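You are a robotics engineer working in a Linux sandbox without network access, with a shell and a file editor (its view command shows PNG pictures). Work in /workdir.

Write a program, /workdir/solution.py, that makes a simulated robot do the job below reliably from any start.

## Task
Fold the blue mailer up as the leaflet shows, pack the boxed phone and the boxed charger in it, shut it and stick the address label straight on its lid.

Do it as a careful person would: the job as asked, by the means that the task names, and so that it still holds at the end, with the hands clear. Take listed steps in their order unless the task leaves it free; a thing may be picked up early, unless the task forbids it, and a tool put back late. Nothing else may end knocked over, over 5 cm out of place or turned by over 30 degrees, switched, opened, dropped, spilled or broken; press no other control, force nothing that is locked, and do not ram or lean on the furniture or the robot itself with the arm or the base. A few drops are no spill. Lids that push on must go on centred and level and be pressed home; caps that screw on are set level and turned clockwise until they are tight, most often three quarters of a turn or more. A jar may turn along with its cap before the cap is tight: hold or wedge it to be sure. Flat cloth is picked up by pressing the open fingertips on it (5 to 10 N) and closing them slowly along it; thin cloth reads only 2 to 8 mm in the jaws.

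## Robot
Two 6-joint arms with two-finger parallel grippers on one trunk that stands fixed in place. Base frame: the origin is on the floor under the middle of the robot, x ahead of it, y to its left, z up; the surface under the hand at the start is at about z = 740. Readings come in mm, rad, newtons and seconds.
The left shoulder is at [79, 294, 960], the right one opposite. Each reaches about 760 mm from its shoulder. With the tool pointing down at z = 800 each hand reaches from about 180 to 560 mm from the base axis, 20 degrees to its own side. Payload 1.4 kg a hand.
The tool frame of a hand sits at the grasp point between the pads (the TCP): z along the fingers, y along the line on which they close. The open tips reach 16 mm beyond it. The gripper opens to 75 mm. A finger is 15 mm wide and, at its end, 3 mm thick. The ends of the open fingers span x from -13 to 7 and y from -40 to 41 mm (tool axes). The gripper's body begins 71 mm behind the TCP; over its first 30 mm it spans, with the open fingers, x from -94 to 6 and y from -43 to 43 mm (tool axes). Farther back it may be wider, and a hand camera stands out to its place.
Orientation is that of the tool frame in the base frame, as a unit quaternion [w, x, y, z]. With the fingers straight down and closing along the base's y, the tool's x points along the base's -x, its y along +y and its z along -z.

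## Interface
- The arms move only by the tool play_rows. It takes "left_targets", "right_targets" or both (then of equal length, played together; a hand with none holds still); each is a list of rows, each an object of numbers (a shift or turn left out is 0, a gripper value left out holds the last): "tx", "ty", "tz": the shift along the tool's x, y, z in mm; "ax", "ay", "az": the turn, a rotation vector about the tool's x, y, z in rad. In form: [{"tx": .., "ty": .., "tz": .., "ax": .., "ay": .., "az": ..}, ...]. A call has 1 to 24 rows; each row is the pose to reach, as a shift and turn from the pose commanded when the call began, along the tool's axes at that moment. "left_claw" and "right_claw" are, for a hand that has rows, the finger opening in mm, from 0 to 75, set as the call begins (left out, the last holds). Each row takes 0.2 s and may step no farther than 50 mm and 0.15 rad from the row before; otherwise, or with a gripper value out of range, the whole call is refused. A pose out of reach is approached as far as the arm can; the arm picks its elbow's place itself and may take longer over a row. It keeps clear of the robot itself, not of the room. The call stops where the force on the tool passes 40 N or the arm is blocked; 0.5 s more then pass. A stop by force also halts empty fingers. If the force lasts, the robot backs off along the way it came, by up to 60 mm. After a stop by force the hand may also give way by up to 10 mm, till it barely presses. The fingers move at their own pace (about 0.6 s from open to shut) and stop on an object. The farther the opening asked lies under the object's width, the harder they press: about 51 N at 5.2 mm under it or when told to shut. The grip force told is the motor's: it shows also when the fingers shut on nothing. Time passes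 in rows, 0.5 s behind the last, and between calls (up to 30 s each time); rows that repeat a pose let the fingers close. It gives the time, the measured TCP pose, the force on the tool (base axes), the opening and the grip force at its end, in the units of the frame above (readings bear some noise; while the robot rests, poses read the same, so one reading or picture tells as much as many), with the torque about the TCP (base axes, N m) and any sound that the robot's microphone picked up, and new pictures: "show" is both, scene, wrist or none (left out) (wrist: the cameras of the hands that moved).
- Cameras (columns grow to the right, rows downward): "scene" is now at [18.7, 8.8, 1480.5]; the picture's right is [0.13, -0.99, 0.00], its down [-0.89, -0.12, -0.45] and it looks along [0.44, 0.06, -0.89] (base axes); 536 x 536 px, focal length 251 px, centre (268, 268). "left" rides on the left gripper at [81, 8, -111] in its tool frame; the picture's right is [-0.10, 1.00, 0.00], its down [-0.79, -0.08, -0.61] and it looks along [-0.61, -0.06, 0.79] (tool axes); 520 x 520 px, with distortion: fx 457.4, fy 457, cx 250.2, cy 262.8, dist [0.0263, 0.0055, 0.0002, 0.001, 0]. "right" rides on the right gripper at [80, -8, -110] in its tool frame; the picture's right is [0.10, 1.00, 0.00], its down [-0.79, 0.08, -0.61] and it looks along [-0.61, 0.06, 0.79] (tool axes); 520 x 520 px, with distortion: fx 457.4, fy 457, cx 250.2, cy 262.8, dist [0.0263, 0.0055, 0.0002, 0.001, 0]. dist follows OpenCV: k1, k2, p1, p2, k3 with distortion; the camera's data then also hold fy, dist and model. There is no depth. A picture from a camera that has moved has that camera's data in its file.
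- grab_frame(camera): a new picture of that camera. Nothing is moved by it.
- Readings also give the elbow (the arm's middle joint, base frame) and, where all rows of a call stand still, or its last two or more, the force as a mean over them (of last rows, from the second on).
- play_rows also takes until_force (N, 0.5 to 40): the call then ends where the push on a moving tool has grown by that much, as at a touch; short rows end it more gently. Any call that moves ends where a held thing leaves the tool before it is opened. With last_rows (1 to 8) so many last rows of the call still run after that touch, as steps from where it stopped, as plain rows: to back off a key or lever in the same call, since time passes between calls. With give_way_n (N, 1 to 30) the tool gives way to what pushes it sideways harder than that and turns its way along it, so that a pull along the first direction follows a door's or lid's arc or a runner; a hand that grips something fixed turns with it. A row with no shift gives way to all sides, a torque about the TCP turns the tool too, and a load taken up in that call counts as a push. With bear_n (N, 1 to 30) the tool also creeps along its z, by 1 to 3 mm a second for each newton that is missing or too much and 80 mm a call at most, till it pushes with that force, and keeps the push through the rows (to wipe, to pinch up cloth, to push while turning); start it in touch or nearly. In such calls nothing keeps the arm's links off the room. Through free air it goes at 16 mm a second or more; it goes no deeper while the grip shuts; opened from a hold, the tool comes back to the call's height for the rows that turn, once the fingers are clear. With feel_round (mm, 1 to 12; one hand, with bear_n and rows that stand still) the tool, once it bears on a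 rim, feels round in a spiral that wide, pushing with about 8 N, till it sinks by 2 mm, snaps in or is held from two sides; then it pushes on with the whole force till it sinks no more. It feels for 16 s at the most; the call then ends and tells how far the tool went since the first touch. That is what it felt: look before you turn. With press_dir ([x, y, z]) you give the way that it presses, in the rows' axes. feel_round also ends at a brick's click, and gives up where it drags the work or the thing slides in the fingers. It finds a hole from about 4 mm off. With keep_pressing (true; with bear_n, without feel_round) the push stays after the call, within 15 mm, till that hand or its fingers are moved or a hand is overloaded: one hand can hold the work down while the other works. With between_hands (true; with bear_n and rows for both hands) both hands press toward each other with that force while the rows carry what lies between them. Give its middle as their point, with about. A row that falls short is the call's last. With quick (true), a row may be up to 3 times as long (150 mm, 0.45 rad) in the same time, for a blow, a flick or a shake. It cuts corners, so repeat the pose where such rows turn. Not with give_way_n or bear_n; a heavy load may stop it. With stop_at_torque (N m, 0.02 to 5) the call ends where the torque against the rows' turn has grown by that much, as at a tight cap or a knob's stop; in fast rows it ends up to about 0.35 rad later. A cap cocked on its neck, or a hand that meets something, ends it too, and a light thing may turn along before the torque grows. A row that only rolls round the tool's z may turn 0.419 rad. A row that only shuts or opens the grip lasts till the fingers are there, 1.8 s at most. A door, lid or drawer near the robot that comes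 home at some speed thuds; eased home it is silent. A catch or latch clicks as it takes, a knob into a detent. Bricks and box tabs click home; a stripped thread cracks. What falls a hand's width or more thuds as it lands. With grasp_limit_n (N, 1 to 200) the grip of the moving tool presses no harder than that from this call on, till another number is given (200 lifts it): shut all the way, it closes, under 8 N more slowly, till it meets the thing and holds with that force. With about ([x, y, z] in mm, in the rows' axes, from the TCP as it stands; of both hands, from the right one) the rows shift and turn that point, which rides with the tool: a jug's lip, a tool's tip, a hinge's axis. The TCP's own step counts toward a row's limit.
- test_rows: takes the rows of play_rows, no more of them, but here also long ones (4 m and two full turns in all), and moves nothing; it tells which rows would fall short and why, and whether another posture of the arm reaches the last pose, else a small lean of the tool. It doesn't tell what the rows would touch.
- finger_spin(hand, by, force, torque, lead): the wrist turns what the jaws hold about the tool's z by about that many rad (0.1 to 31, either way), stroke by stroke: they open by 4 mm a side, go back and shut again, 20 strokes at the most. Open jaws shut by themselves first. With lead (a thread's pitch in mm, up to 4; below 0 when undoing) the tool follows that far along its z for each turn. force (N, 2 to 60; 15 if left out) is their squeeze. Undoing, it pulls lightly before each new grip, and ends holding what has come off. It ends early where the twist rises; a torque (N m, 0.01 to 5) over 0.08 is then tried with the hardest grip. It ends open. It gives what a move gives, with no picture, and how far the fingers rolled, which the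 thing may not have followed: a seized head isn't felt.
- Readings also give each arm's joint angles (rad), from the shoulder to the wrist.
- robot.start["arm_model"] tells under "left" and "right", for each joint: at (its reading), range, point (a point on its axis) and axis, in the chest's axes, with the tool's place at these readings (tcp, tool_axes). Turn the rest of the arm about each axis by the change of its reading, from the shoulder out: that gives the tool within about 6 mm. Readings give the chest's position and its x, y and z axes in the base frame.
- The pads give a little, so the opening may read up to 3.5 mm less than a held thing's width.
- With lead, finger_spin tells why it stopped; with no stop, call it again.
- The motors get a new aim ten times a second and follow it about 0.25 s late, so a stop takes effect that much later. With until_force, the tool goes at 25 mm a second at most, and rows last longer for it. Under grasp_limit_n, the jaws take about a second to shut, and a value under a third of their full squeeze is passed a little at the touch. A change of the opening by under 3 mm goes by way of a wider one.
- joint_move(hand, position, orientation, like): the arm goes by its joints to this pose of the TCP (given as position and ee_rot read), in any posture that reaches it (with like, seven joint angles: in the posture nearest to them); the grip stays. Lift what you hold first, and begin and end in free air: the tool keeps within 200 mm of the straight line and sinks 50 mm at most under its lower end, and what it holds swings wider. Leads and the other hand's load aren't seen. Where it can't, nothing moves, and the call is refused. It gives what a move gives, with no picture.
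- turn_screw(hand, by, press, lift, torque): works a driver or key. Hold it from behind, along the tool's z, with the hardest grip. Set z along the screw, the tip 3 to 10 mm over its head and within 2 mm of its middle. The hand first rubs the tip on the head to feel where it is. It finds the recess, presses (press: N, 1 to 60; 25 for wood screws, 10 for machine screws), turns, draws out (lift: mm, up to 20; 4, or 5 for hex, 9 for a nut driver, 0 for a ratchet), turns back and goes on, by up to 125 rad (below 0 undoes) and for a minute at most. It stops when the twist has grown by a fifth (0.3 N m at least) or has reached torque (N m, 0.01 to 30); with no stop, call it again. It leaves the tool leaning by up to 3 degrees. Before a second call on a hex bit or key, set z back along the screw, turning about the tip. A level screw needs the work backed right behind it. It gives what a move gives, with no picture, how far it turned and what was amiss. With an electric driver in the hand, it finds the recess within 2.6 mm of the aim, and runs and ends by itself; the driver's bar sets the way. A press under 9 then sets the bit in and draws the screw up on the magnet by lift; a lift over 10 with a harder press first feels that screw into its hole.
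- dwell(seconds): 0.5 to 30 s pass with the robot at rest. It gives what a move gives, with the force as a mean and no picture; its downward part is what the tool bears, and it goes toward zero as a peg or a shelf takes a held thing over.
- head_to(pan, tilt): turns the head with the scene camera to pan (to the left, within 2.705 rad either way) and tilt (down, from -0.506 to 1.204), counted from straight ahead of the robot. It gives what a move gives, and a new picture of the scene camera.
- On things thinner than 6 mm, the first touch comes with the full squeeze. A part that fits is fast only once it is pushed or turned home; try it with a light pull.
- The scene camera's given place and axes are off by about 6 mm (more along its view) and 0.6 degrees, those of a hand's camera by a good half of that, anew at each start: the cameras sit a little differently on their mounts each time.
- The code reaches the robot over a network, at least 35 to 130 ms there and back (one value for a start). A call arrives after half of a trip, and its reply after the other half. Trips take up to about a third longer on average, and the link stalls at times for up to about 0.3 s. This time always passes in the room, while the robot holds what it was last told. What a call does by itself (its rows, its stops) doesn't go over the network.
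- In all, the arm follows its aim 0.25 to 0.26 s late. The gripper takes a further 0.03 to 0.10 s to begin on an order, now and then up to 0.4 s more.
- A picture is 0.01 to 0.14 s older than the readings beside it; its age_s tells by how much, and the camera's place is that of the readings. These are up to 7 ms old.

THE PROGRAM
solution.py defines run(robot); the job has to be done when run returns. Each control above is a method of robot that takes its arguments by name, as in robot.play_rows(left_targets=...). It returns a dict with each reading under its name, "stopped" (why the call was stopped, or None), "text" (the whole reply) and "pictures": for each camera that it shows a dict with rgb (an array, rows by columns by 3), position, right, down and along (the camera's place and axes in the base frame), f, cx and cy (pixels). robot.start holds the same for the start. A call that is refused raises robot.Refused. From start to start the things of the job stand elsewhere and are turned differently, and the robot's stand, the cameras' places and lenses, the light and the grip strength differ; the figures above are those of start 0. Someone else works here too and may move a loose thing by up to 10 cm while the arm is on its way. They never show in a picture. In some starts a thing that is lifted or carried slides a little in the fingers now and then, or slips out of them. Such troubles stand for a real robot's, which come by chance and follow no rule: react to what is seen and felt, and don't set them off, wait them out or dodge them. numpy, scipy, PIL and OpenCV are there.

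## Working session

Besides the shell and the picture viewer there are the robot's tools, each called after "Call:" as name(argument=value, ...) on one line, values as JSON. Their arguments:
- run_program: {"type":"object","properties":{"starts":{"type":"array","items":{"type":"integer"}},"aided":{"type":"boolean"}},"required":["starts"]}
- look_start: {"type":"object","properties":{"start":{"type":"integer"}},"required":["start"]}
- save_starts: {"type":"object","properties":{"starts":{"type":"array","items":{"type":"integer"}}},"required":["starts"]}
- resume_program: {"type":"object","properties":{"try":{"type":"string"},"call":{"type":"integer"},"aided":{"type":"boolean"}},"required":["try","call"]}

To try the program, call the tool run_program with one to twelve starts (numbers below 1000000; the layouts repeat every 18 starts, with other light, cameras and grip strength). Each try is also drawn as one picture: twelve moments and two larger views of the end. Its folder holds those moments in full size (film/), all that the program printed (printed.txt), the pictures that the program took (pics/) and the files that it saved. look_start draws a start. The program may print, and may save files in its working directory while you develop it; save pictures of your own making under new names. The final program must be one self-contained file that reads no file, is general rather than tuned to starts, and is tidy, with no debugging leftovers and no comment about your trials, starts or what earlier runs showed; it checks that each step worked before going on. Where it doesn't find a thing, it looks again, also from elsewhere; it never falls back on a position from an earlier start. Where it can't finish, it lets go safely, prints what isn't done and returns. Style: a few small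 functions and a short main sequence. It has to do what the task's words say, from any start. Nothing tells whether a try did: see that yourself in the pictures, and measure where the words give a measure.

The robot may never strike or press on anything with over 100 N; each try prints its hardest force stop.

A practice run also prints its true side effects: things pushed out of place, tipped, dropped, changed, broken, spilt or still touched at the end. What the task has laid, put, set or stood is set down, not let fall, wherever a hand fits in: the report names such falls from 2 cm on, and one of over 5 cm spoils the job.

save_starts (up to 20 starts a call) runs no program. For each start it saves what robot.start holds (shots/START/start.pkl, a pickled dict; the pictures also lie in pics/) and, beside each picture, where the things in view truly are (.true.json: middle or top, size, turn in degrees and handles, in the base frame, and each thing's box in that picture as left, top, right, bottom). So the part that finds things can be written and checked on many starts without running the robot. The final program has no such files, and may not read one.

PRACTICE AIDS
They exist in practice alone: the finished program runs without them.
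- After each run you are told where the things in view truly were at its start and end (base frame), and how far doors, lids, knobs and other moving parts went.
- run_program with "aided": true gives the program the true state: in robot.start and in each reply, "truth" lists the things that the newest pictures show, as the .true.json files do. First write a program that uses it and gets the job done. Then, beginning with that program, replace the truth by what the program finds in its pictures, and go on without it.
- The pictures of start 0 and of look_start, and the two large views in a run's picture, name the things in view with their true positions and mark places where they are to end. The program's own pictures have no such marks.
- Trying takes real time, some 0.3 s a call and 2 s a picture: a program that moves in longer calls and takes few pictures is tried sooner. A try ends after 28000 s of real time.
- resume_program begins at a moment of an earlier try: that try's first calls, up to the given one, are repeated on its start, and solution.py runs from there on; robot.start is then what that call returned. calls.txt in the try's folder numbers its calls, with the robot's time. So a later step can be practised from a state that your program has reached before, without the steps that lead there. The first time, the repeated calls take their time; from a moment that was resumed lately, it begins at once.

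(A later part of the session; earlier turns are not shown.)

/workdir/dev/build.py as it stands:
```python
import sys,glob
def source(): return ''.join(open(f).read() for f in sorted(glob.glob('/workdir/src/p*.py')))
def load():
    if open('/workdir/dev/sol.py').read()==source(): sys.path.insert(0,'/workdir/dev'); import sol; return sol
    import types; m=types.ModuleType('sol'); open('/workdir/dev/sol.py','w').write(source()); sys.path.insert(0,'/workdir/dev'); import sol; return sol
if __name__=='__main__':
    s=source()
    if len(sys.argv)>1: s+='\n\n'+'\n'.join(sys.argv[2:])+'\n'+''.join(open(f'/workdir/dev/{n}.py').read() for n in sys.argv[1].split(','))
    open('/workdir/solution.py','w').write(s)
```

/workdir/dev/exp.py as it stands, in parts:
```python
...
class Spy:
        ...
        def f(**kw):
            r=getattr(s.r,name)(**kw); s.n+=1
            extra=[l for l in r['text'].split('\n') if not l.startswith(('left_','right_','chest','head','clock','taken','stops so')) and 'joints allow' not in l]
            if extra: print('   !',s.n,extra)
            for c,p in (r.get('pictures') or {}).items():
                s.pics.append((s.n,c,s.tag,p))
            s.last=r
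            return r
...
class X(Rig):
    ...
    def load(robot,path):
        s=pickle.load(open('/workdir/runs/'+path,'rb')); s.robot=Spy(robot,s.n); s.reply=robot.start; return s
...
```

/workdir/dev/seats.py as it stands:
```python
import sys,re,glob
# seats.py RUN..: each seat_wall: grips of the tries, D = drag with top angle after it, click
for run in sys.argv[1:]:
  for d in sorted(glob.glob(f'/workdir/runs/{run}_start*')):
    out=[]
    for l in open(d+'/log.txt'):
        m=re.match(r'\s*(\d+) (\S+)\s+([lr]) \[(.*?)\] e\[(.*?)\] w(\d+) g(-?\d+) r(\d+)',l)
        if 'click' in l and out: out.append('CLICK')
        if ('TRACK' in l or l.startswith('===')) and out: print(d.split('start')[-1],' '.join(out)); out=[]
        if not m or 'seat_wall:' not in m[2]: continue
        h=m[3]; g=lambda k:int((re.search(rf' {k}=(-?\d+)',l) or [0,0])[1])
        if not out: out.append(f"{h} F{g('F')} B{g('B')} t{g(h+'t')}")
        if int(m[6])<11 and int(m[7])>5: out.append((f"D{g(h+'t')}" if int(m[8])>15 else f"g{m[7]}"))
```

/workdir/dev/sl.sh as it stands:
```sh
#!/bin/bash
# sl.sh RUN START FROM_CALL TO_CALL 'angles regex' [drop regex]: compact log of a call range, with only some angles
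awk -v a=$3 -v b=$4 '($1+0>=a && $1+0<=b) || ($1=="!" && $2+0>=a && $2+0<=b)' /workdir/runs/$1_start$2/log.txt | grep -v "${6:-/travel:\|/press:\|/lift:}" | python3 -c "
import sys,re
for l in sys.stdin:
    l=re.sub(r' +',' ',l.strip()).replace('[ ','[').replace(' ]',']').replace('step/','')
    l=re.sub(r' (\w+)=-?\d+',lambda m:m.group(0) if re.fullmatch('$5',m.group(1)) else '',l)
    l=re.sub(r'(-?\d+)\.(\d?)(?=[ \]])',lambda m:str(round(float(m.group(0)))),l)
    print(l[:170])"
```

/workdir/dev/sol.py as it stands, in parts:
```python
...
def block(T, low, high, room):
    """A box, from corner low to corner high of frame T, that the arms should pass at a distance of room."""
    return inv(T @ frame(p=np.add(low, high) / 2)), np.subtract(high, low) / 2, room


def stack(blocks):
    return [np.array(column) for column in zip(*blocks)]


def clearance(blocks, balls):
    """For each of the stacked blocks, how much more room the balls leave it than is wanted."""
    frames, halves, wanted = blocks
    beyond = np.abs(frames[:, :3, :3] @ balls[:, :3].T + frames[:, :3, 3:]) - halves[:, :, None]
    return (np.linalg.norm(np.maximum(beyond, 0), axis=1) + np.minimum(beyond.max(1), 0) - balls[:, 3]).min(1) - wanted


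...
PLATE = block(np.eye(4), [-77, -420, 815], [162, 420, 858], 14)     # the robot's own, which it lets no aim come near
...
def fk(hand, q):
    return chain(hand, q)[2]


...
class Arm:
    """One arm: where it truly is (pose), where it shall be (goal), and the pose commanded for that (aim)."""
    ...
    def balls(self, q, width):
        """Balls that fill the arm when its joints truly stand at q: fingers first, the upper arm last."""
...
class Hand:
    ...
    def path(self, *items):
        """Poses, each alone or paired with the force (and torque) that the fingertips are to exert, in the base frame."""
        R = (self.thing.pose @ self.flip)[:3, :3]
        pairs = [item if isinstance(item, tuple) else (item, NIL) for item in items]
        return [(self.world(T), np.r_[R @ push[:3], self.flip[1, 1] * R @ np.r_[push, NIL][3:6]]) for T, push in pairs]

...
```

```bash
cd /workdir; python3 dev/seats.py 098 | cut -c1-420; cat src/p2_world.py
```

```text
72 l F85 B84 t82 g21 g32 g32 g31 g10 CLICK D84 g10 g38
72 r F85 B83 t90 g12 g33 g33 g33 g22 CLICK D82 g23 g39
73 l F85 B85 t94 g32 g18 CLICK D89 g19 g40
73 r F85 B84 t92 g11 g35 g34 g35 g11 CLICK D86 g12 g40
75 l F85 B91 t-6 g23 g13 D60 g23 g17 D61 g17 g23 g23 g23 D60 g23 g22 D60 g22 g25 g26 g25 g16 D60 g17 g25 g26 g7 g7 g7 g25 g24 g25 g16 D61 g17 g32 g33 g10
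75 l F85 B85 t45 g20 g18 D61 g19 g25 g25 g10 g9 g9 g26 g26 g11 D60 g8 g25 g24 g11 g9 g8 g20 D60 g20 g10 D61 g10 g22 D60 g21 g30 g30 g19 D61 g18 g23 g23 g11 g9 g8 g19 D60 g19
75 l F85 B84 t43 g10 g16 D65 g15 g22 D60 g23 g18 D64 g18 g21 D61 g22 g32 g32 g10 D61 g6 g22 g22 D61 g22 g32 g32 g25 D61 g21 g33 g33 g20 D61 g21 g17 D62 g18 g21 D61 g21
76 l F87 B81 t79 g36 g17 D75 g16 g16 CLICK D81 g16 g43
76 r F87 B82 t90 g11 g35 g35 g35 g12 CLICK D88 g12 g42
78 l F83 B83 t90 g21 g16 CLICK D86 g17 g42
78 r F83 B83 t68 g13 g35 g35 g34 g10 D79 g11 g36 g36 g36 g17 CLICK D81 g18 g42
80 l F84 B84 t93 g7 g36 g36 g37 g21 CLICK D82 g22 g43
80 r F84 B83 t90 g14 g34 g34 g34 g15 CLICK D82 g15 g42
81 l F84 B83 t70 g11 g36 g36 g36 g18 CLICK D85 g19 g46
81 r F83 B83 t83 g36 g36 g36 g37 g18 CLICK D84 g19 g46
83 l F83 B83 t64 g20 g37 g37 g48 g36 g36 g9 g9 g9 g35 g35 D63 g32 g15 D61 g15 g38 g37 D62 g30 g10 D68 g11 g37 g37 g10 g10 g37 g37 g48 g34 g34 g25 g16 D62 g16
83 l F83 B83 t55 g35 g32 g32 g26 g35 g36 g30 g36 g36 g14 g13 g14 g15 D64 g15 g38 g37 g6 g8 g8 g11 D73 g11 g36 g37 g33 g35 g36 g31 g36 g36 g31 g36 g36 g31
83 l F83 B83 t59 g35 g36 g36 g32 g37 g36 g35 g36 g35 g16 D63 g16 g35 g35 g7 g7 g8 g11 D71 g11 g37 g36 g37 g36 g35 g31 g23 g24 g24 D64 g24 g15 D70 g16
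83 l F83 B83 t59 g34 g35 g35 g27 g15 D71 g17 g37 g37 g37 g12 D70 g13 g35 g36 g32 g8 g10 g10 g35 g35 g34 g38 g37 g37 g34 g35 g35 g16 D71 g18
86 l F85 B84 t84 g21 g33 g33 g33 g16 CLICK D87 g16 g40
86 r F84 B83 t86 g22 g34 g34 g34 g32 g32 g32 g34 g34 g35 g15 CLICK D83 g16 g41
89 l F83 B83 t0
89 l F84 B84 t37 g30 g14 D62 g15 g17 D61 g17 g20 D61 g21 g28 g29 g14 D59 g22 g22 g23 g22 D60 g24 g9 D60 g32 g34 g35 g20 D61 g20 g26 g26 g18 D60 g19 g14 D63 g14 g16 D61 g17
89 l F84 B84 t48 g14 g27 g28 g18 D61 g19 g31 g31 g18 D61 g18 g25 g24 g19 D61 g20 g23 g23 g13 g8 g9 g19 D61 g20 g8 D60 g33 g24 g24 g19 D61 g19 g30 g30 g18 D60 g6 g25 g24 g25 g32 g31 g27
89 l F84 B84 t48 g26 g26 g26 g25 g35 g35 g25 g25 g20 D61 g21 g22 D61 g23 g24 g26 g23 D61 g22 g34 g34 g18 D62 g19 g26 g26 g20 D61 g20 g30 g31 g23 D61 g23 g17 D64 g18 g29 g29 g22 D61 g22 g35 g34 g18 D63 g18


# ---------------------------------------------------------------- the things

def blank():
    """Each panel's parent, a point of its crease, the way it runs from there, and its outline on the flat blank.

    The mailer's frame lies under the middle of its base, with x toward the lid; the card is 3 mm thick.
    """
    whole = {'base': (None, 0, 1, [(-51.6, 93.2), (51.6, 93.2)]),
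             'front': ('base', -51.6, -1, [(-104.2, 3.5), (-107, 8.3), (-114.6, 10.7), (-114.6, 90), (-51.6, 90)]),
             'back': ('base', 51.6, 1, [(51.6, 90), (114.2, 90)]),
             'lid': ('back', 114.2, 1, [(114.2, 82.5), (215, 82.5)]),
             'tuck': ('lid', 215, 1, [(215, 77.3), (251, 77.3), (261, 74.3), (268, 67.3), (271, 57)])}
    panels = {name: (parent, x * X, way * X, np.array(half + [(a, -b) for a, b in half[::-1]]))
              for name, (parent, x, way, half) in whole.items()}
    for s in (1, -1):
        for name, parent, outline in (
                ('front ear', 'front', [(-112.8, 90), (-111.5, 112), (-98, 137), (-58, 137), (-54.5, 132), (-55, 90)]),
                ('back ear', 'back', [(55, 90), (54.5, 132), (58, 137), (98, 137), (111.5, 112), (112.8, 90)]),
                ('wing', 'lid', [(116, 82.5), (120.3, 97), (127.3, 110.5), (139.5, 124), (158, 136), (188.3, 136), (207.2, 82.5)]),
                ('outer', 'base', [(-53, 93.2), (-53, 156.3), (53, 156.3), (53, 93.2)]),
                ('top', ('outer', s), [(-48.4, 156.3), (-48.2, 163), (48.2, 163), (48.4, 156.3)]),
                ('inner', ('top', s), [(-48.2, 163), (-46, 223.3), (46, 223.3), (48.2, 163)])):
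            panels[name, s] = (parent, outline[0][1] * s * Y, s * Y, (np.array(outline) * [1, s])[::s])
    return panels


PANELS = blank()
BOUNDS = np.array([[[*outline.min(0), 0], [*outline.max(0), 3]] for *_, outline in PANELS.values()])
ENDS = {'back': 1, 'front': -1}
SIDE_PARTS = 'outer', 'top', 'inner'
SEATED = {'outer': 89.6, 'top': 88, 'inner': 91, 'front ear': 89.4, 'back ear': 89.4}     # the angles of a finished side
GOODS = {'phone': (128, 56, 19), 'charger': (78, 46, 20)}
LABEL, FEEDER_TOP, LID_TOP = (80, 60, 0), 75, 63.5
LABEL_SPOT = -21        # how far left of the lid's middle the leaflet shows the label


def folded(angles):
    """The frame that takes each panel from the flat blank to where it is at these angles."""
    frames = {}
    for name, (parent, point, way, _) in PANELS.items():
        R, pivot = turn(way[1] * X - way[0] * Y, angles.get(name, 0)), point + 1.5 * Z
        frames[name] = frames.get(parent, np.eye(4)) @ frame(R, pivot - R @ pivot)
    return frames


class Thing:
    """Something on the table; its pose, once it is found, lies under its middle, with x along its length."""

    def __init__(self, name, size=None, pose=None):
        self.name, self.size, self.pose = name, size, pose
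        self.sure = self.placed = False     # whether it has been seen since it was last handled, and seen in its final place


class Cell(Rig):
    """The arms, and what is known of everything around them."""

    def __init__(self, robot):
        super().__init__(robot)
        self.mailer, self.label = Thing('mailer'), Thing('label', LABEL)
        self.goods = [Thing(name, size) for name, size in GOODS.items()]
        self.angles = dict.fromkeys(list(PANELS)[1:], 0.)
        self.scene_error, self.held, self.seated = np.zeros(6), None, set()
        self.corner = self.leaflet = self.front = self.feeder = self.place = None

    def surroundings(self):
        """The robot's own plate and pole, the walls of the room, and the leaflet."""
        return [PLATE, block(np.eye(4), [-50, -50, 873], [50, 50, 1500], 50),
                *(block(on_table(*self.corner, yaw), [0, -2000, 0], [500, 2000, 2000], 38) for yaw in (45, -45)),
                block(on_table(self.leaflet, self.corner[1]) @ frame(turn(Y, 22)), [0, -250, 0], [200, 250, 260], 15)]

    def eased(self, hand, T):
        """The tool frame T, leant a little about the fingertips if that keeps the arm off its limits and its surroundings."""
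        def strain(T):
            room = clearance(blocks, arm.balls(ik(hand, T), 40))
            return max(10 - 100 * arm.slack(T), 0) + np.maximum(-9 - room, 0).sum() / 4

        arm, blocks = self.arms[hand], stack(self.surroundings())
        for _ in range(12):
            if strain(T) > 0:
                T = min((at(apply(T, 16 * Z), turn(axis, way) @ T[:3, :3]) for axis in (X, Y, Z) for way in (-2, 2)), key=strain)
        return T

    def blocks(self, without=None):
        blocks = [block(np.eye(4), [-2000, -2000, 0], [2000, 2000, TABLE], 12), *self.surroundings()]
        if without is not self.label:
            blocks += [block(self.feeder, [-21, -62, -FEEDER_TOP], [105, 62, 0], 15), block(self.feeder, [-40, -30, -3], [40, 30, 0], 20)]
        blocks += [block(good.pose, np.multiply(good.size, [-.5, -.5, 0]), np.multiply(good.size, [.5, .5, 1]), 12)
                   for good in self.goods if good is not without and not good.placed]
        return blocks + [block(self.mailer.pose @ T, *bounds, 12) for T, bounds in zip(folded(self.angles).values(), BOUNDS)]


# ---------------------------------------------------------------- getting about

FOLDED = -.35, 1.85, 1.4, 1.57, 0       # the joints of an arm that is out of the way, but for the first
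# Places to try on a way: so far back along the fingers, then so far ahead, to the hand's own side, and up.
DETOURS = ((0, 0, 0, 40), (0, 0, 0, 90), (0, 0, 0, 160), (45, 0, 0, 0), (110, 0, 0, 0), (0, 0, 90, 0), (0, -40, 0, 70),
           (30, 0, 130, 60), (30, -80, 40, 110), (30, -60, 200, 40), (60, -40, 120, 170))


class Space:
    """What one arm has to keep clear of."""

    def __init__(self, cell, hand, width, without=None):
        self.hand, self.arm, self.width = hand, cell.arms[hand], width
        self.blocks, self.other = stack(cell.blocks(without)), cell.arms[OTHER[hand]].shape

    def room(self, q):
        """The room that is left to each obstacle, beyond what is wanted, at joint angles q."""
        balls = self.arm.balls(q, self.width)
        apart = cdist(balls[:, :3], self.other[:, :3]) - balls[:, 3:] - self.other[:, 3]
        return np.r_[clearance(self.blocks, balls), apart.min() - 25, apart[2 * len(FINGER):, 2 * len(FINGER):].min() - 50]

    def ease(self, poses, fixed=False):
        """How well the arm reaches all these poses, among all things or the fixed ones: above 0 if it does, 20 at best."""
        reach = 100 * min(margin(self.hand, T, self.arm.error[:6]) for T in poses) - 4
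        return reach - 100 if reach < 0 else min(20, reach, *(self.room(ik(self.hand, T))[:8 if fixed else None].min() + 8 for T in poses))

    def route(self, start, goal):
        """Joint angles to pass from one tool frame to another: the shortest way that leaves the most room."""
        spots = [shift(T @ frame(p=-back * Z), x, y * SIDE[self.hand], z) for T in (start, goal) for back, x, y, z in DETOURS]
        nodes = np.array([ik(self.hand, T) for T in [start, goal] + [T for T in spots if margin(self.hand, T) > .03]])
        cost, tried = 350 * cdist(nodes, nodes) + 30, set()
        while True:
            came, way = shortest_path(cost, indices=0, return_predecessors=True)[1], [1]
            while way[0]:
                way.insert(0, came[way[0]])
            new = set(zip(way, way[1:])) - tried
            if not new:
                return nodes[way]
            for a, b in new:
                cost[a, b] += 6 * sum((np.minimum(self.room(q), 0) ** 2).sum() for q in between(nodes[a], nodes[b], .055))
            tried |= new


def between(a, b, step):
    return np.linspace(a, b, int(np.linalg.norm(b - a) / step) + 2)[1:]


def travel(cell, hand, T, jaws=None, force=NIL, without=None):
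    """Take a hand to T through free air, slowly where it is tight; the jaws change where there is the most room."""
    arm = cell.arms[hand]
    if margin(hand, T) < -.05:
        raise Trouble(f'a pose lies beyond the {hand} arm')
    if not arm.sure:
        cell.swing(hand, shift(arm.aim, z=15))
    space = Space(cell, hand, max(arm.width, jaws or 0), without)
    nodes = space.route(arm.goal, T)
    joints = [nodes[0]]
    for a, b in zip(nodes, nodes[1:]):
        tight = min(space.room(q).min() for q in between(a, b, .1)) < 10
        joints += [*between(a, b, .06 if tight else .11), b]
    path = [(fk(hand, q), np.r_[force, NIL]) for q in joints[:-1]]
    change = 0 if jaws is None or abs(jaws - arm.width) < 3 else int(np.argmax([min(space.room(q).min(), 15) for q in joints[:-1]]))
    if change:
        cell.move({hand: path[:change]}, step=48)
    cell.move({hand: path[change:]}, step=48, jaws=jaws, hold=max(0, 3 + change - len(path)))


def park(cell, hand):
    travel(cell, hand, fk(hand, [0, *FOLDED]))


def fold_away(cell, bearing):
    """Turn both arms, folded up, to a bearing: at -1.2 they are out of the head camera's sight."""
    for hand, arm in cell.arms.items():
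        for first in [arm.q[0] / 2] * bool(arm.q[1] > -.2) + [bearing]:
            cell.swing(hand, fk(hand, [first, *FOLDED]))


def aim_camera(hand, target, R, distance):
    """The tool frame, turned by R, whose camera has the target in plain view at this distance."""
    return frame(R, target - R @ ([81, 8 * SIDE[hand], -111] + distance * np.array([-.45, 0, .89])))


class Hand:
    """A hand that is moved in the frame of a thing; with side -1 that frame is mirrored, left for right."""

    def __init__(self, cell, name, side=1, thing=None):
        self.cell, self.name, self.arm, self.thing = cell, name, cell.arms[name], thing or cell.mailer
        self.flip = np.diag([1., side, 1, 1])

    def world(self, T):
        return self.cell.eased(self.name, self.thing.pose @ self.flip @ T @ self.flip)

    def local(self, T):
        return self.flip @ inv(self.thing.pose) @ T @ self.flip

    @property
    def pose(self):
        return self.local(self.arm.pose)

    @property
    def goal(self):
        return self.local(self.arm.goal)

    def tip(self, jaw=0):
        return apply(self.pose, [0, jaw, 16])

    def path(self, *items):
        """Poses, each alone or paired with the force (and torque) that the fingertips are to exert, in the base frame."""
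        R = (self.thing.pose @ self.flip)[:3, :3]
        pairs = [item if isinstance(item, tuple) else (item, NIL) for item in items]
        return [(self.world(T), np.r_[R @ push[:3], self.flip[1, 1] * R @ np.r_[push, NIL][3:6]]) for T, push in pairs]

    def go(self, *items, **options):
        self.cell.move({self.name: self.path(*items)}, **options)

    def travel(self, T, jaws=None, **options):
        travel(self.cell, self.name, self.world(T), jaws, **options)

    def press(self, T, push, within=6):
        """Lower the fingertips to T and bear on them; if they land too far off, do it again with that allowed for."""
        push, spot = np.array(push, float), apply(T, 16 * Z)
        for last in (False, False, True):
            self.go(shift(T, z=6), step=10, settle=1)
            self.go(shift(T, z=-1), (shift(T, z=-1), .15 * push), (T, .4 * push), (T, push), step=3.5)
            miss = (self.tip() - spot)[:2]
            if last or np.linalg.norm(miss) < within:
                break
            self.go(T, shift(T, z=12), step=6)
            T = shift(T, *np.clip(-.7 * miss, -7, 7))

    def lift(self, height=25):
        self.go(self.pose, shift(self.pose, z=8), shift(self.pose, z=height), step=15)

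    def follow(self, T, push, tries=3, within=2.2, **options):
        """Move to T against springy card, pushing harder for what the tips still miss; returns the push."""
        for _ in range(tries):
            self.go((T, push), step=8, **options)
            miss, options = apply(T, 16 * Z) - self.tip(), {}
            if np.linalg.norm(miss) < within:
                break
            push = push + miss * [.22, .22, .4]
            push /= max(1, np.linalg.norm(push) / 12)
        return push
```

```bash
cd /workdir; head -70 runs/098_start87/log.txt | cut -c1-260
```

```text
      find scene phone [ 257.6 -269.9  740. ] 13 score 0.63
      find scene charger [ 451.7 -208.3  740. ] -15 score 0.80
      find scene label [295.2 391.2 815. ] 33 score 0.91
  8 hand_views/travel:481        l [125.4  93.7 117.7] e[-1.2  2.7 -2.9] w75 g0 r3 | M[295 89 37.0] 
 10 hand_views/travel:481        l [21.9 -9.5 90.3] e[-1.2  0.3  0.7] w75 g0 r6 | M[295 89 36.9] 
   ! 12 ["left hand out of reach, approached as far as the arm can: row 13 (row 13: the arm would meet the robot's body; short by 8.0 mm and 0.052 rad)"]
   TROUBLE an arm could not reach
 12 hand_views/travel:481        l [ 13.7  89.2 169.2] e[0. 0. 0.] w75 g0 r5 | M[295 89 36.9] 
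   ! 15 ["left hand out of reach, approached as far as the arm can: row 2 (row 2: the arm would meet the robot's body; short by 18.0 mm and 0.017 rad)"]
   TROUBLE an arm could not reach
 15 let_go/back_off:1751         l [ 14.6  89.2 170.7] e[0. 0. 0.] w75 g0 r4 | M[295 89 36.9] 
Traceback (most recent call last):
  File "solution.py", line 1948, in run
    if first < 0: prepare(cell)
                  ~~~~~~~^^^^^^
  File "solution.py", line 1783, in prepare
    let_go(cell)
    ~~~~~~^^^^^^
  File "solution.py", line 1761, in let_go
    back_off(cell, hand)
    ~~~~~~~~^^^^^^^^^^^^
  File "solution.py", line 1751, in back_off
    cell.move({hand: [(arm.pose, idle), (away, idle)]}, step=15)
    ~~~~~~~~~^^^^^^^^^^^^^^^^^^^^^^^^^^^^^^^^^^^^^^^^^^^^^^^^^^^
  File "solution.py", line 1892, in logged
    try: _move(cell, paths, **kw)
         ~~~~~^^^^^^^^^^^^^^^^^^^
  File "solution.py", line 309, in move
    self.play(rows + rows[-1:] * hold, **options)
    ~~~~~~~~~^^^^^^^^^^^^^^^^^^^^^^^^^^^^^^^^^^^^
  File "solution.py", line 297, in play
    raise Trouble(stop or 'an arm could not reach')
<run_path>.Trouble: an arm could not reach

   ! 18 ["left hand out of reach, approached as far as the arm can: row 2 (row 2: the arm would meet the robot's body; short by 11.0 mm and 0.0 rad)"]
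   TROUBLE an arm could not reach
 18 let_go/back_off:1751         l [ 17.5  89.5 177.9] e[0. 0. 0.] w75 g0 r4 | M[295 89 36.9] 
=== stop prepare FAILED Trouble('an arm could not reach') M[295 89 36.9]  [{'name': 'address label', 'centre': [293.0, 396.0, 815.0], 'size': [60.0, 80.0, 0.0], 'yaw': -57.0, 'tilt': 0, 'foot_top_z': [815.0, 816.0]}, {'name': 'label feeder', 'centre': [329.0, 
```

```bash
cd /workdir; grep -n "def calibration_poses" -A26 src/p3_see.py; cat dev/off.py | head -40; cd dev; cat > /tmp/a.py <<'E'
import sys; sys.path.insert(0,'/workdir/dev')
from off import *
import pickle
np.set_printoptions(precision=2,suppress=True,linewidth=200)
with open('/workdir/runs/098_start87/servo.pkl','rb') as f:
    while f.peek(1):
        n,hand,c,gq,q,aq,way,w,kw,F=pickle.load(f)
        print(n,hand,c,gq,q, fk(hand,q)[:3,3], fk(hand,q)[:3,2])
        if n>=12:
            a=Arm.__new__(Arm); a.hand=hand; a.load=np.zeros((0,4))
            b=a.balls(q,75); print(b[[32,33,38,39,40,42,45]].round()); print(clearance(stack([PLATE, block(np.eye(4), [-50, -50, 873], [50, 50, 1500], 50)]),b))
E
python3 /tmp/a.py; grep -h "robot's body" /workdir/runs/0[89]*/log.txt | wc -l;  grep -l "robot's body" /workdir/runs/0[89]*/log.txt
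```

```text
391:def calibration_poses(cell, hand, count=10):
392-    """Poses of a hand over the working place, as unlike as can be, from which its camera sees much of the flat blank."""
393-    start, s, chance = cell.robot.start, SIDE[hand], np.random.default_rng(0)
394-    mount, space = inv(read_tool(start, hand)) @ camera_frame(start['pictures'][hand]), Space(cell, hand, 75)
395-    outline, good = apply(cell.mailer.pose, EDGE_POINT[EDGE_CREASE == 0][::2]), []
396-    for yaw, to_x, to_y, x, y, z in chance.uniform([-100, -30, -15, -100, -100, 70], [100, 20, 45, 100, 200, 190], (700, 6)):
397-        T = at(apply(cell.place, [x, y * s, z]), tilt(yaw * s, to_x, to_y * s))
398-        u, v = project(start['pictures'][hand], apply(inv(T @ mount), outline)).T
399-        shown = ((np.abs(u - 260) < np.where(v < 190, 240, 90)) & (v > 20) & (v < 390)).sum()
400-        if shown > 50 and margin(hand, T) > .15 and space.room(ik(hand, T)).min() > 20:
401-            good.append((shown, T))
402-    poses = [T for _, T in sorted(good, key=lambda option: -option[0])[:max(40, len(good) // 2)]]
403-    joints, chosen = np.array([ik(hand, T) for T in poses]) * [2, 2, 2, 1.5, 1.5, 1], [0]
404-    while len(chosen) < count:
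405-        chosen.append(cdist(joints, joints[chosen]).min(1).argmax())
406-    return sorted((poses[k] for k in chosen), key=lambda T: ik(hand, T)[5])
407-
408-
409-def settle_view(view, T, reaches):
410-    """Move one view's camera until the flat blank's outline fits; returns the edges and their median miss."""
411-    flat, x = dict.fromkeys(PANELS, 0), np.zeros(6)
412-    frames = panel_frames(flat)
413-    for reach in reaches:
414-        edges = view.edges(twist(x) @ T, flat, reach)
415-        x = improve(lambda x: edges.misses(twist(x) @ T @ frames), x, 20 * CAMERA_SPREAD, .2, max(1, reach / 4))
416-    return edges, np.median(np.abs(np.r_[edges.misses(twist(x) @ T @ frames), 9]))
417-
"""offline helpers: revive dumped views / states"""
import build,pickle,glob,sys,time,os; S=build.load(); from sol import *
np.set_printoptions(precision=1,suppress=True,linewidth=200)
def records(path):
    with open(path,'rb') as f:
        while f.peek(1): yield pickle.load(f)
def revive(d,start):
    v=View.__new__(View); v.__dict__.update(d); v.sort(*table_tint(start['pictures'][v.name])); return v
class Rob:
    def __init__(s,start): s.start=start
def calibrated(run):
    d=next(records(f'/workdir/runs/{run}/cal.pkl')); c=Cell(Rob(d['start'])); views=[revive(v,d['start']) for v in d['views']]
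    c.mailer.pose=d['pose']; return c,views,d
def state(run,k=99):
    al=list(records(f'/workdir/runs/{run}/states.pkl')); st=[s for s in al if s['k']==k][-1]
    start=next((s['start'] for s in al if s['start']),None) or (next(records(f'/workdir/runs/{run}/cal.pkl'))['start'] if os.path.exists(f'/workdir/runs/{run}/cal.pkl') else pickle.load(open('/workdir/shots/0/start.pkl','rb')))
    cell=Cell(Rob(start)); d=pickle.loads(st['cell']); d.pop('robot')
    for h,a in d.pop('arms').items(): cell.arms[h].__dict__.update(a)
    for t,x in zip([cell.mailer,cell.label,*cell.goods],[d.pop('mailer'),d.pop('label'),*d.pop('goods')]): t.__dict__.update(x)
    cell.__dict__.update(d); return cell,st
8 left hand_views/travel:481 [ 0.11  0.25  1.97  1.04  1.16 -1.67] [ 0.11  0.25  1.97  1.04  1.17 -1.67] [345.7 242.8 871.1] [-0.16 -0.38 -0.91]
10 left hand_views/travel:481 [ 0.65 -0.04  2.66 -0.25  1.4  -0.61] [ 0.65 -0.04  2.66 -0.25  1.4  -0.61] [316.2  99.6 842.2] [ 0.44 -0.55 -0.71]
12 left hand_views/travel:481 [ 0.3  -0.71  2.69  0.42  1.16 -0.08] [ 0.3  -0.71  2.69  0.42  1.16 -0.08] [251.  175.7 920.4] [ 0.48 -0.56 -0.68]
[[ 200.  258. 1065.   36.]
 [ 140.  275.  939.   24.]
 [ 232.  247. 1094.   40.]
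 [ 153.  271. 1118.   40.]
 [ 113.  284. 1125.   40.]
 [  34.  308. 1139.   40.]
 [ -85.  345. 1161.   40.]]
[ 42.87 126.49]
15 left let_go/back_off:1751 [ 0.3  -0.72  2.69  0.41  1.16 -0.08] [ 0.3  -0.72  2.69  0.41  1.16 -0.08] [252.  176.2 922.3] [ 0.49 -0.56 -0.67]
[[ 199.  258. 1066.   36.]
 [ 141.  275.  939.   24.]
 [ 231.  248. 1095.   40.]
 [ 151.  272. 1118.   40.]
 [ 111.  284. 1125.   40.]
 [  32.  309. 1138.   40.]
 [ -87.  345. 1158.   40.]]
[ 42.94 127.02]
18 left let_go/back_off:1751 [ 0.28 -0.74  2.68  0.43  1.16 -0.1 ] [ 0.28 -0.74  2.68  0.43  1.16 -0.1 ] [253.9 178.3 929.3] [ 0.51 -0.56 -0.65]
[[ 197.  261. 1071.   36.]
 [ 142.  277.  943.   24.]
 [ 228.  251. 1101.   40.]
 [ 148.  274. 1123.   40.]
 [ 108.  286. 1128.   40.]
 [  28.  309. 1138.   40.]
 [ -93.  344. 1154.   40.]]
[ 46.68 128.81]
17
/workdir/runs/080_start14/log.txt
/workdir/runs/080_start3/log.txt
/workdir/runs/083_start11/log.txt
/workdir/runs/088_start10/log.txt
/workdir/runs/089_start1/log.txt
/workdir/runs/090_start15/log.txt
/workdir/runs/098_start87/log.txt
```

```bash
cd /workdir; grep '^===' runs/098_start88/log.txt | cut -c1-150; bash dev/sl.sh 098 88 100 190 'F|B|Lid|Tk' '/travel:\|/lift:\|find scene' | cut -c1-150
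```

```text
=== 0 start the front wall (call 59, clock 113, real 81, cpu 6) M[413 56 36.0] 
=== 1 raise the back wall (call 186, clock 339, real 256, cpu 15) M[373 -13 -1.0] F=18
=== 2 fold the back wall (call 219, clock 402, real 312, cpu 17) M[371 -23 -4.6] B=38 F=13
=== stop fold the back wall FAILED Trouble('it does not work') M[377 -19 1.0] lbe=-3 B=67 F=8 Lid=-18 rbe=-4 [{'name': 'address label', 'centre': [451
100 TRACK ['s', 'l', 'r'] err [1 2 0] (0.2s)
111 TRACK ['s', 'l'] err [1 0 0] lw:5/0 (0.1s)
115 TRACK ['s', 'r'] err [2 2 0] lw:4/0 (0.1s)
117 slide_mailer/together:1068 l [-1 240 6] e[-1 0 0] w0 g42 r5 | M[413 56 36]
117 slide_mailer/together:1068 r [-7 -236 5] e[-7 4 -1] w0 g42 r2 | M[413 56 36]
118 slide_mailer/together:1068 l [-1 235 0] e[-1 9 0] w0 g42 r5 | M[408 64 35]
118 slide_mailer/together:1068 r [-7 -218 -1] e[-7 8 -1] w0 g42 r4 | M[408 64 35]
119 slide_mailer/together:1068 l [56 150 0] e[-4 5 0] w0 g42 r8 | M[392 -15 4]
119 slide_mailer/together:1068 r [-206 -218 0] e[0 2 0] w0 g42 r4 | M[392 -15 4]
120 line_up/slide_mailer:1082 l [65 141 0] e[5 -4 0] w0 g41 r5 | M[397 -18 2]
120 line_up/slide_mailer:1082 r [-208 -220 0] e[-2 0 0] w0 g42 r4 | M[397 -18 2]
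121 line_up/slide_mailer:1082 l [65 141 0] e[4 -4 0] w0 g41 r4 | M[397 -18 2]
121 line_up/slide_mailer:1082 r [-208 -220 0] e[-2 0 0] w0 g42 r2 | M[397 -18 2]
122 slide_mailer/together:1068 l [2 245 25] e[2 1 0] w0 g42 r4 | M[397 -18 2]
122 slide_mailer/together:1068 r [1 -246 26] e[1 -2 1] w0 g42 r5 | M[397 -18 2]
129 TRACK ['s', 'l', 'r'] err [1 1 0] (0.3s)
132 TRACK ['s', 'l'] err [1 1 0] lw:4/0 F:3/0 (0.1s)
136 TRACK ['s', 'r'] err [-1 1 1] (0.1s)
138 slide_mailer/together:1068 l [-2 240 4] e[-2 0 -2] w0 g43 r3 | M[397 -18 2]
138 slide_mailer/together:1068 r [-3 -241 4] e[-3 -1 -2] w0 g42 r5 | M[397 -18 2]
139 slide_mailer/together:1068 l [-4 231 1] e[-4 5 1] w0 g43 r6 | M[397 -14 2]
139 slide_mailer/together:1068 r [-4 -224 -1] e[-4 2 -1] w0 g41 r3 | M[397 -14 2]
140 slide_mailer/together:1068 l [-10 231 0] e[2 3 0] w0 g42 r6 | M[380 -15 -1]
140 slide_mailer/together:1068 r [-35 -223 -2] e[-5 0 -2] w0 g42 r6 | M[380 -15 -1]
141 line_up/slide_mailer:1082 l [-14 231 0] e[-2 3 0] w0 g43 r5 | M[378 -15 -1]
141 line_up/slide_mailer:1082 r [-35 -224 -2] e[-4 0 -2] w0 g42 r4 | M[378 -15 -1]
142 line_up/slide_mailer:1082 l [-14 231 0] e[-2 2 0] w0 g43 r4 | M[378 -15 -1]
142 line_up/slide_mailer:1082 r [-34 -224 -2] e[-4 0 -2] w0 g42 r6 | M[378 -15 -1]
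143 slide_mailer/together:1068 l [2 245 25] e[2 1 0] w0 g43 r4 | M[378 -15 -1]
143 slide_mailer/together:1068 r [1 -245 24] e[1 -1 -1] w0 g42 r3 | M[378 -15 -1]
150 TRACK ['s', 'l', 'r'] err [1 1 0] Lid:3/-0 (0.2s)
154 TRACK ['s', 'l'] err [1 1 0] (0.1s)
156 pry_front/press:540 l [-83 44 5] e[-1 -1 -1] w75 g0 r5 | M[378 -15 -1]
157 pry_front/press:541 l [-82 43 0] e[-1 -2 0] w74 g0 r18 | M[378 -15 -1]
158 pry_front:1119 l [-88 42 -1] e[-5 -3 -2] w59 g6 r18 | M[376 -15 0]
159 pry_front:1119 l [-88 42 -1] e[-6 -2 -2] w58 g6 r18 | M[376 -15 0]
160 pry_front:1119 l [-89 43 0] e[-6 -2 -2] w57 g7 r18 | M[376 -15 -1]
161 pry_front:1120 l [-85 43 9] e[3 0 -1] w57 g6 r16 | M[376 -15 -1] F=16
162 pry_front:1123 l [-76 43 13] e[5 0 -7] w43 g0 r13 | M[378 -15 -1] t3 F=4
163 pry_front:1124 l [-77 40 22] e[0 -3 4] w49 g0 r6 | M[378 -15 -1] F=8
164 pry_front:1125 l [-93 42 84] e[-3 -1 -1] w70 g0 r6 | M[377 -15 -1] F=8
169 TRACK ['s', 'l', 'r'] err [1 1 0] F:7/8 (0.4s)
173 TRACK ['s', 'l'] err [1 0 0] (0.2s)
175 pry_front/press:540 l [-83 47 5] e[-2 2 -2] w75 g0 r6 | M[377 -15 -1] F=8
176 pry_front/press:541 l [-84 46 0] e[-3 1 0] w74 g0 r18 | M[377 -15 -1] F=8
177 pry_front:1119 l [-88 46 0] e[-6 1 -1] w59 g11 r18 | M[374 -15 -1] F=8
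178 pry_front:1120 l [-84 46 8] e[2 0 -2] w59 g10 r16 | M[374 -15 -1] F=24
179 pry_front:1123 l [-77 47 19] e[3 1 -1] w55 g13 r17 | M[375 -15 0] F=46
180 pry_front:1124 l [-83 50 22] e[-3 3 1] w61 g0 r1 | M[372 -13 -1] F=18
181 pry_front:1125 l [-91 47 85] e[-3 0 0] w70 g0 r1 | M[373 -13 -1] F=18
186 TRACK ['s', 'l', 'r'] err [1 1 0] F:19/18 (0.4s)
190 TRACK ['s', 'r'] err [1 0 0] (0.1s)
```

```bash
cd /workdir; bash dev/sl.sh 098 88 191 290 'F|B|Lid|Tk' '/travel:\|/lift:\|find scene\|together' | cut -c1-130; echo; for s in 72 73 75 76 78 80 81 83 86 89; do echo -n "$s: "; grep -E 'fold_back(/bear_down)?:' runs/098_start$s/log.txt | sed -E 's/.*M\[([0-9-]+) ([0-9-]+) ([0-9.-]+)\]/\1,\2,\3/; s/ (F|lbe|rbe|Tk|lw|rw)=-?[0-9]+//g' | sed -n '1,3p;8p;10p' | tr '\n' ';'; echo; done; grep -h "robot's body" runs/0{80,83,88,89,90}*/log.txt | cut -c1-200 | head -0
```

```text
192 raise_back:1151 r [-64 -3 35] e[-1 -3 -2] w75 g0 r3 | M[373 -13 -1] F=18
193 raise_back:1152 r [-67 -2 12] e[-5 -2 0] w75 g0 r13 | M[374 -14 -1] t11 F=11
197 raise_back:1154 l [234 104 10] e[1 -1 -2] w0 g43 r10 | M[374 -14 -1] t11 F=11
198 raise_back:1155 l [232 59 16] e[2 5 -3] w0 g43 r3 | M[374 -16 -2] t11 F=11
199 raise_back:1156 r [-71 -3 5] e[-8 -3 -2] w75 g0 r21 | M[375 -17 -2] B=9 F=9 Lid=6
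200 raise_back:1157 l [58 46 165] e[-6 1 -6] w0 g43 r7 | M[377 -20 -4] B=88 F=9 Lid=8
201 raise_back:1158 l [207 46 88] e[0 1 -1] w0 g43 r7 | M[376 -20 -4] B=38 F=9
206 raise_back/press:540 r [5 -205 10] e[3 0 0] w66 g0 r1 | M[374 -20 -4] B=38 F=13
207 raise_back/press:541 r [-4 -207 -1] e[-6 -2 -4] w66 g0 r16 | M[374 -20 -4] B=38 F=13
208 raise_back/press:545 r [3 -205 15] e[1 0 0] w66 g0 r3 | M[374 -20 -4] B=38 F=13
210 raise_back/press:540 r [6 -205 10] e[-1 -1 1] w66 g0 r4 | M[374 -20 -4] B=38 F=13
211 raise_back/press:541 r [-5 -206 -2] e[-12 -2 -5] w66 g0 r15 | M[371 -23 -4] B=36 F=13
212 raise_back/press:545 r [7 -205 17] e[0 -1 2] w66 g0 r4 | M[371 -23 -4] B=36 F=13
214 raise_back/press:540 r [11 -203 10] e[0 0 1] w66 g0 r4 | M[371 -23 -4] B=36 F=13
215 raise_back/press:541 r [3 -206 -2] e[-9 -2 -5] w66 g0 r15 | M[371 -23 -4] B=36 F=13
219 TRACK ['s', 'l'] err [2 0 0] B:39/38 F:12/13 (0.9s)
222 fold_back:1218 l [211 48 86] e[0 2 3] w0 g42 r14 | M[371 -23 -5] t2 B=38 F=13
224 fold_back:1219 l [-1 28 94] e[-12 5 -8] w0 g42 r3 | M[322 -24 7] B=91 F=13 Lid=5
225 fold_back:1220 l [8 12 72] e[-6 -8 26] w0 g42 r10 | M[315 -25 9] t1 B=84 F=13 Lid=6
226 fold_back/bear_down:1098 l [-3 9 77] e[-12 -3 5] w0 g42 r6 | M[312 -25 9] t3 B=90 F=13 Lid=2
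227 fold_back/bear_down:1098 l [-18 9 76] e[-15 0 -1] w0 g42 r10 | M[304 -27 12] t3 B=95 F=13 Lid=-3
228 fold_back/bear_down:1098 l [-41 13 70] e[-22 4 -6] w0 g42 r11 | M[302 -27 12] t1 B=112 F=13 Lid=-16 Tk=-12
229 fold_back/bear_down:1098 l [-67 16 54] e[-26 4 -16] w0 g42 r12 | M[302 -27 12] B=138 F=13 Lid=-40 Tk=-12
230 fold_back/bear_down:1098 l [-85 30 37] e[-18 14 -17] w0 g43 r10 | M[293 -28 15] B=143 F=13 Lid=-13 Tk=-12
231 fold_back:1222 l [-84 28 38] e[1 -2 1] w0 g42 r5 | M[293 -28 15] B=143 F=13 Lid=-13 Tk=-12
232 fold_back:1223 l [91 47 169] e[1 2 -2] w0 g42 r15 | M[292 -28 15] B=77 F=13 Lid=-13
236 TRACK ['s', 'l'] err [1 0 0] B:70/77 Lid:-6/-13 Tk:5/1 (0.6s)
243 TRACK ['s', 'l'] err [1 0 0] Lid:-9/-13 (0.2s)
247 TRACK ['s', 'r'] err [0 0 0] (0.1s)
252 line_up/slide_mailer:1082 l [137 214 0] e[-4 3 0] w0 g40 r8 | M[376 -18 2] B=77 F=13 Lid=-13
252 line_up/slide_mailer:1082 r [32 -230 -1] e[5 -3 -1] w0 g43 r8 | M[376 -18 2] B=77 F=13 Lid=-13
253 line_up/slide_mailer:1082 l [145 212 0] e[4 1 0] w0 g40 r8 | M[380 -18 1] B=77 F=13 Lid=-13
253 line_up/slide_mailer:1082 r [32 -230 -1] e[4 -3 -1] w0 g43 r8 | M[380 -18 1] B=77 F=13 Lid=-13
261 TRACK ['s', 'l', 'r'] err [1 1 0] (0.2s)
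264 TRACK ['s', 'r'] err [-1 0 0] (0.2s)
266 hold/press:540 r [0 -207 7] e[-2 -2 -2] w66 g0 r3 | M[380 -18 1] B=72 F=13 Lid=-14
267 hold/press:541 r [-7 -207 -2] e[-9 -2 -5] w66 g0 r16 | M[380 -18 1] B=72 F=13 Lid=-14
268 hold/press:545 r [3 -206 16] e[1 -1 1] w66 g0 r6 | M[380 -18 1] B=72 F=13 Lid=-14
270 hold/press:540 r [9 -205 10] e[0 -1 1] w66 g0 r5 | M[380 -18 1] B=72 F=13 Lid=-14
271 hold/press:541 r [-1 -207 -2] e[-9 -4 -5] w66 g0 r15 | M[378 -19 0] B=72 F=13 Lid=-14
274 fold_back:1218 l [146 58 168] e[12 12 9] w0 g42 r7 | M[378 -19 1] t6 B=68 F=13 Lid=-19
275 fold_back:1219 l [-11 31 90] e[-22 7 -12] w0 g42 r2 | M[378 -19 1] B=76 F=13 Lid=-18
276 fold_back:1220 l [-1 26 37] e[-15 6 -9] w0 g42 r2 | M[378 -19 1] B=71 F=13 Lid=-18
277 fold_back/bear_down:1098 l [-36 41 21] e[-35 15 -16] w0 g42 r9 | M[378 -19 1] B=71 F=13 Lid=-18
278 fold_back/bear_down:1098 l [-61 55 6] e[-24 14 -15] w0 g42 r6 | M[378 -19 1] B=71 F=13 Lid=-18
279 fold_back/bear_down:1098 l [-65 58 2] e[-4 3 -4] w0 g42 r14 | M[378 -19 1] B=71 F=5 Lid=-18
280 fold_back/bear_down:1098 l [-66 58 2] e[-1 0 -1] w0 g42 r18 | M[378 -19 1] B=71 F=2 Lid=-18
281 fold_back/bear_down:1098 l [-66 58 1] e[0 0 0] w0 g42 r19 | M[378 -19 1] B=71 Lid=-18
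282 fold_back:1222 l [-60 54 6] e[5 -4 5] w0 g42 r5 | M[378 -19 1] B=71 F=6 Lid=-18
283 fold_back:1223 l [91 48 170] e[1 3 -2] w0 g42 r13 | M[378 -19 1] B=70 F=6 Lid=-18
287 TRACK ['s', 'l'] err [2 -1 0] lfe:-3/0 B:69/70 rt:3/-0 (0.3s)
290 fold_back:1218 l [139 43 158] e[-2 -3 2] w0 g42 r3 | M[378 -19 1] B=67 F=10 Lid=-18

72: 387,28,2.0 t1 B=38;386,28,2.0 B=118 Lid=6;386,28,2.2 B=135 Lid=2;386,28,2.2 B=148 Lid=2;386,28,2.0 B=85;
73: 366,61,-1.0 t1 B=37;366,61,-1.0 B=118 Lid=6;366,61,-1.2 B=136 Lid=2;366,61,-1.0 B=149 Lid=2;366,61,-1.0 B=86;
75: 346,-2,-1.0 t1 B=38;346,-2,-0.5 B=121 Lid=6;346,-2,-0.5 B=136;346,-2,-0.5 B=149;345,-2,0.0 B=85;
76: 374,18,2.0 t2 ro=2 B=38;373,18,2.0 B=120 Lid=6;374,19,1.5 B=136 Lid=2;366,18,3.6 B=149 Lid=2;366,18,4.0 B=85;
78: 350,59,-2.0 t1 B=38;350,59,-2.0 B=118 Lid=6;350,59,-2.4 B=136;338,60,0.6 B=148 Lid=2;336,60,1.0 B=84;
80: 375,24,0.0 t1 B=37;375,24,-0.2 B=119 Lid=6;375,24,-0.2 B=136 Lid=2;368,25,1.3 B=149 Lid=6;368,25,1.0 B=86;
81: 354,-21,-1.0 t1 B=38;354,-21,-1.0 B=119 Lid=6;354,-20,-1.3 B=136 Lid=2;354,-20,-1.2 B=149 Lid=2;354,-20,-1.0 B=84;
83: 376,35,0.0 t1 B=38;376,35,0.0 B=118 Lid=6;376,35,0.0 B=136;363,35,3.0 B=148;360,35,4.0 B=84;
86: 370,15,2.0 t1 B=38;369,15,2.0 B=119 Lid=6;369,15,2.2 B=136;369,15,2.5 B=149;369,15,2.0 B=85;
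89: 375,33,-3.0 t1 B=37;375,33,-3.0 B=117 Lid=6;375,33,-3.0 B=134;375,33,-3.0 B=148;375,33,-3.0 B=83;
```

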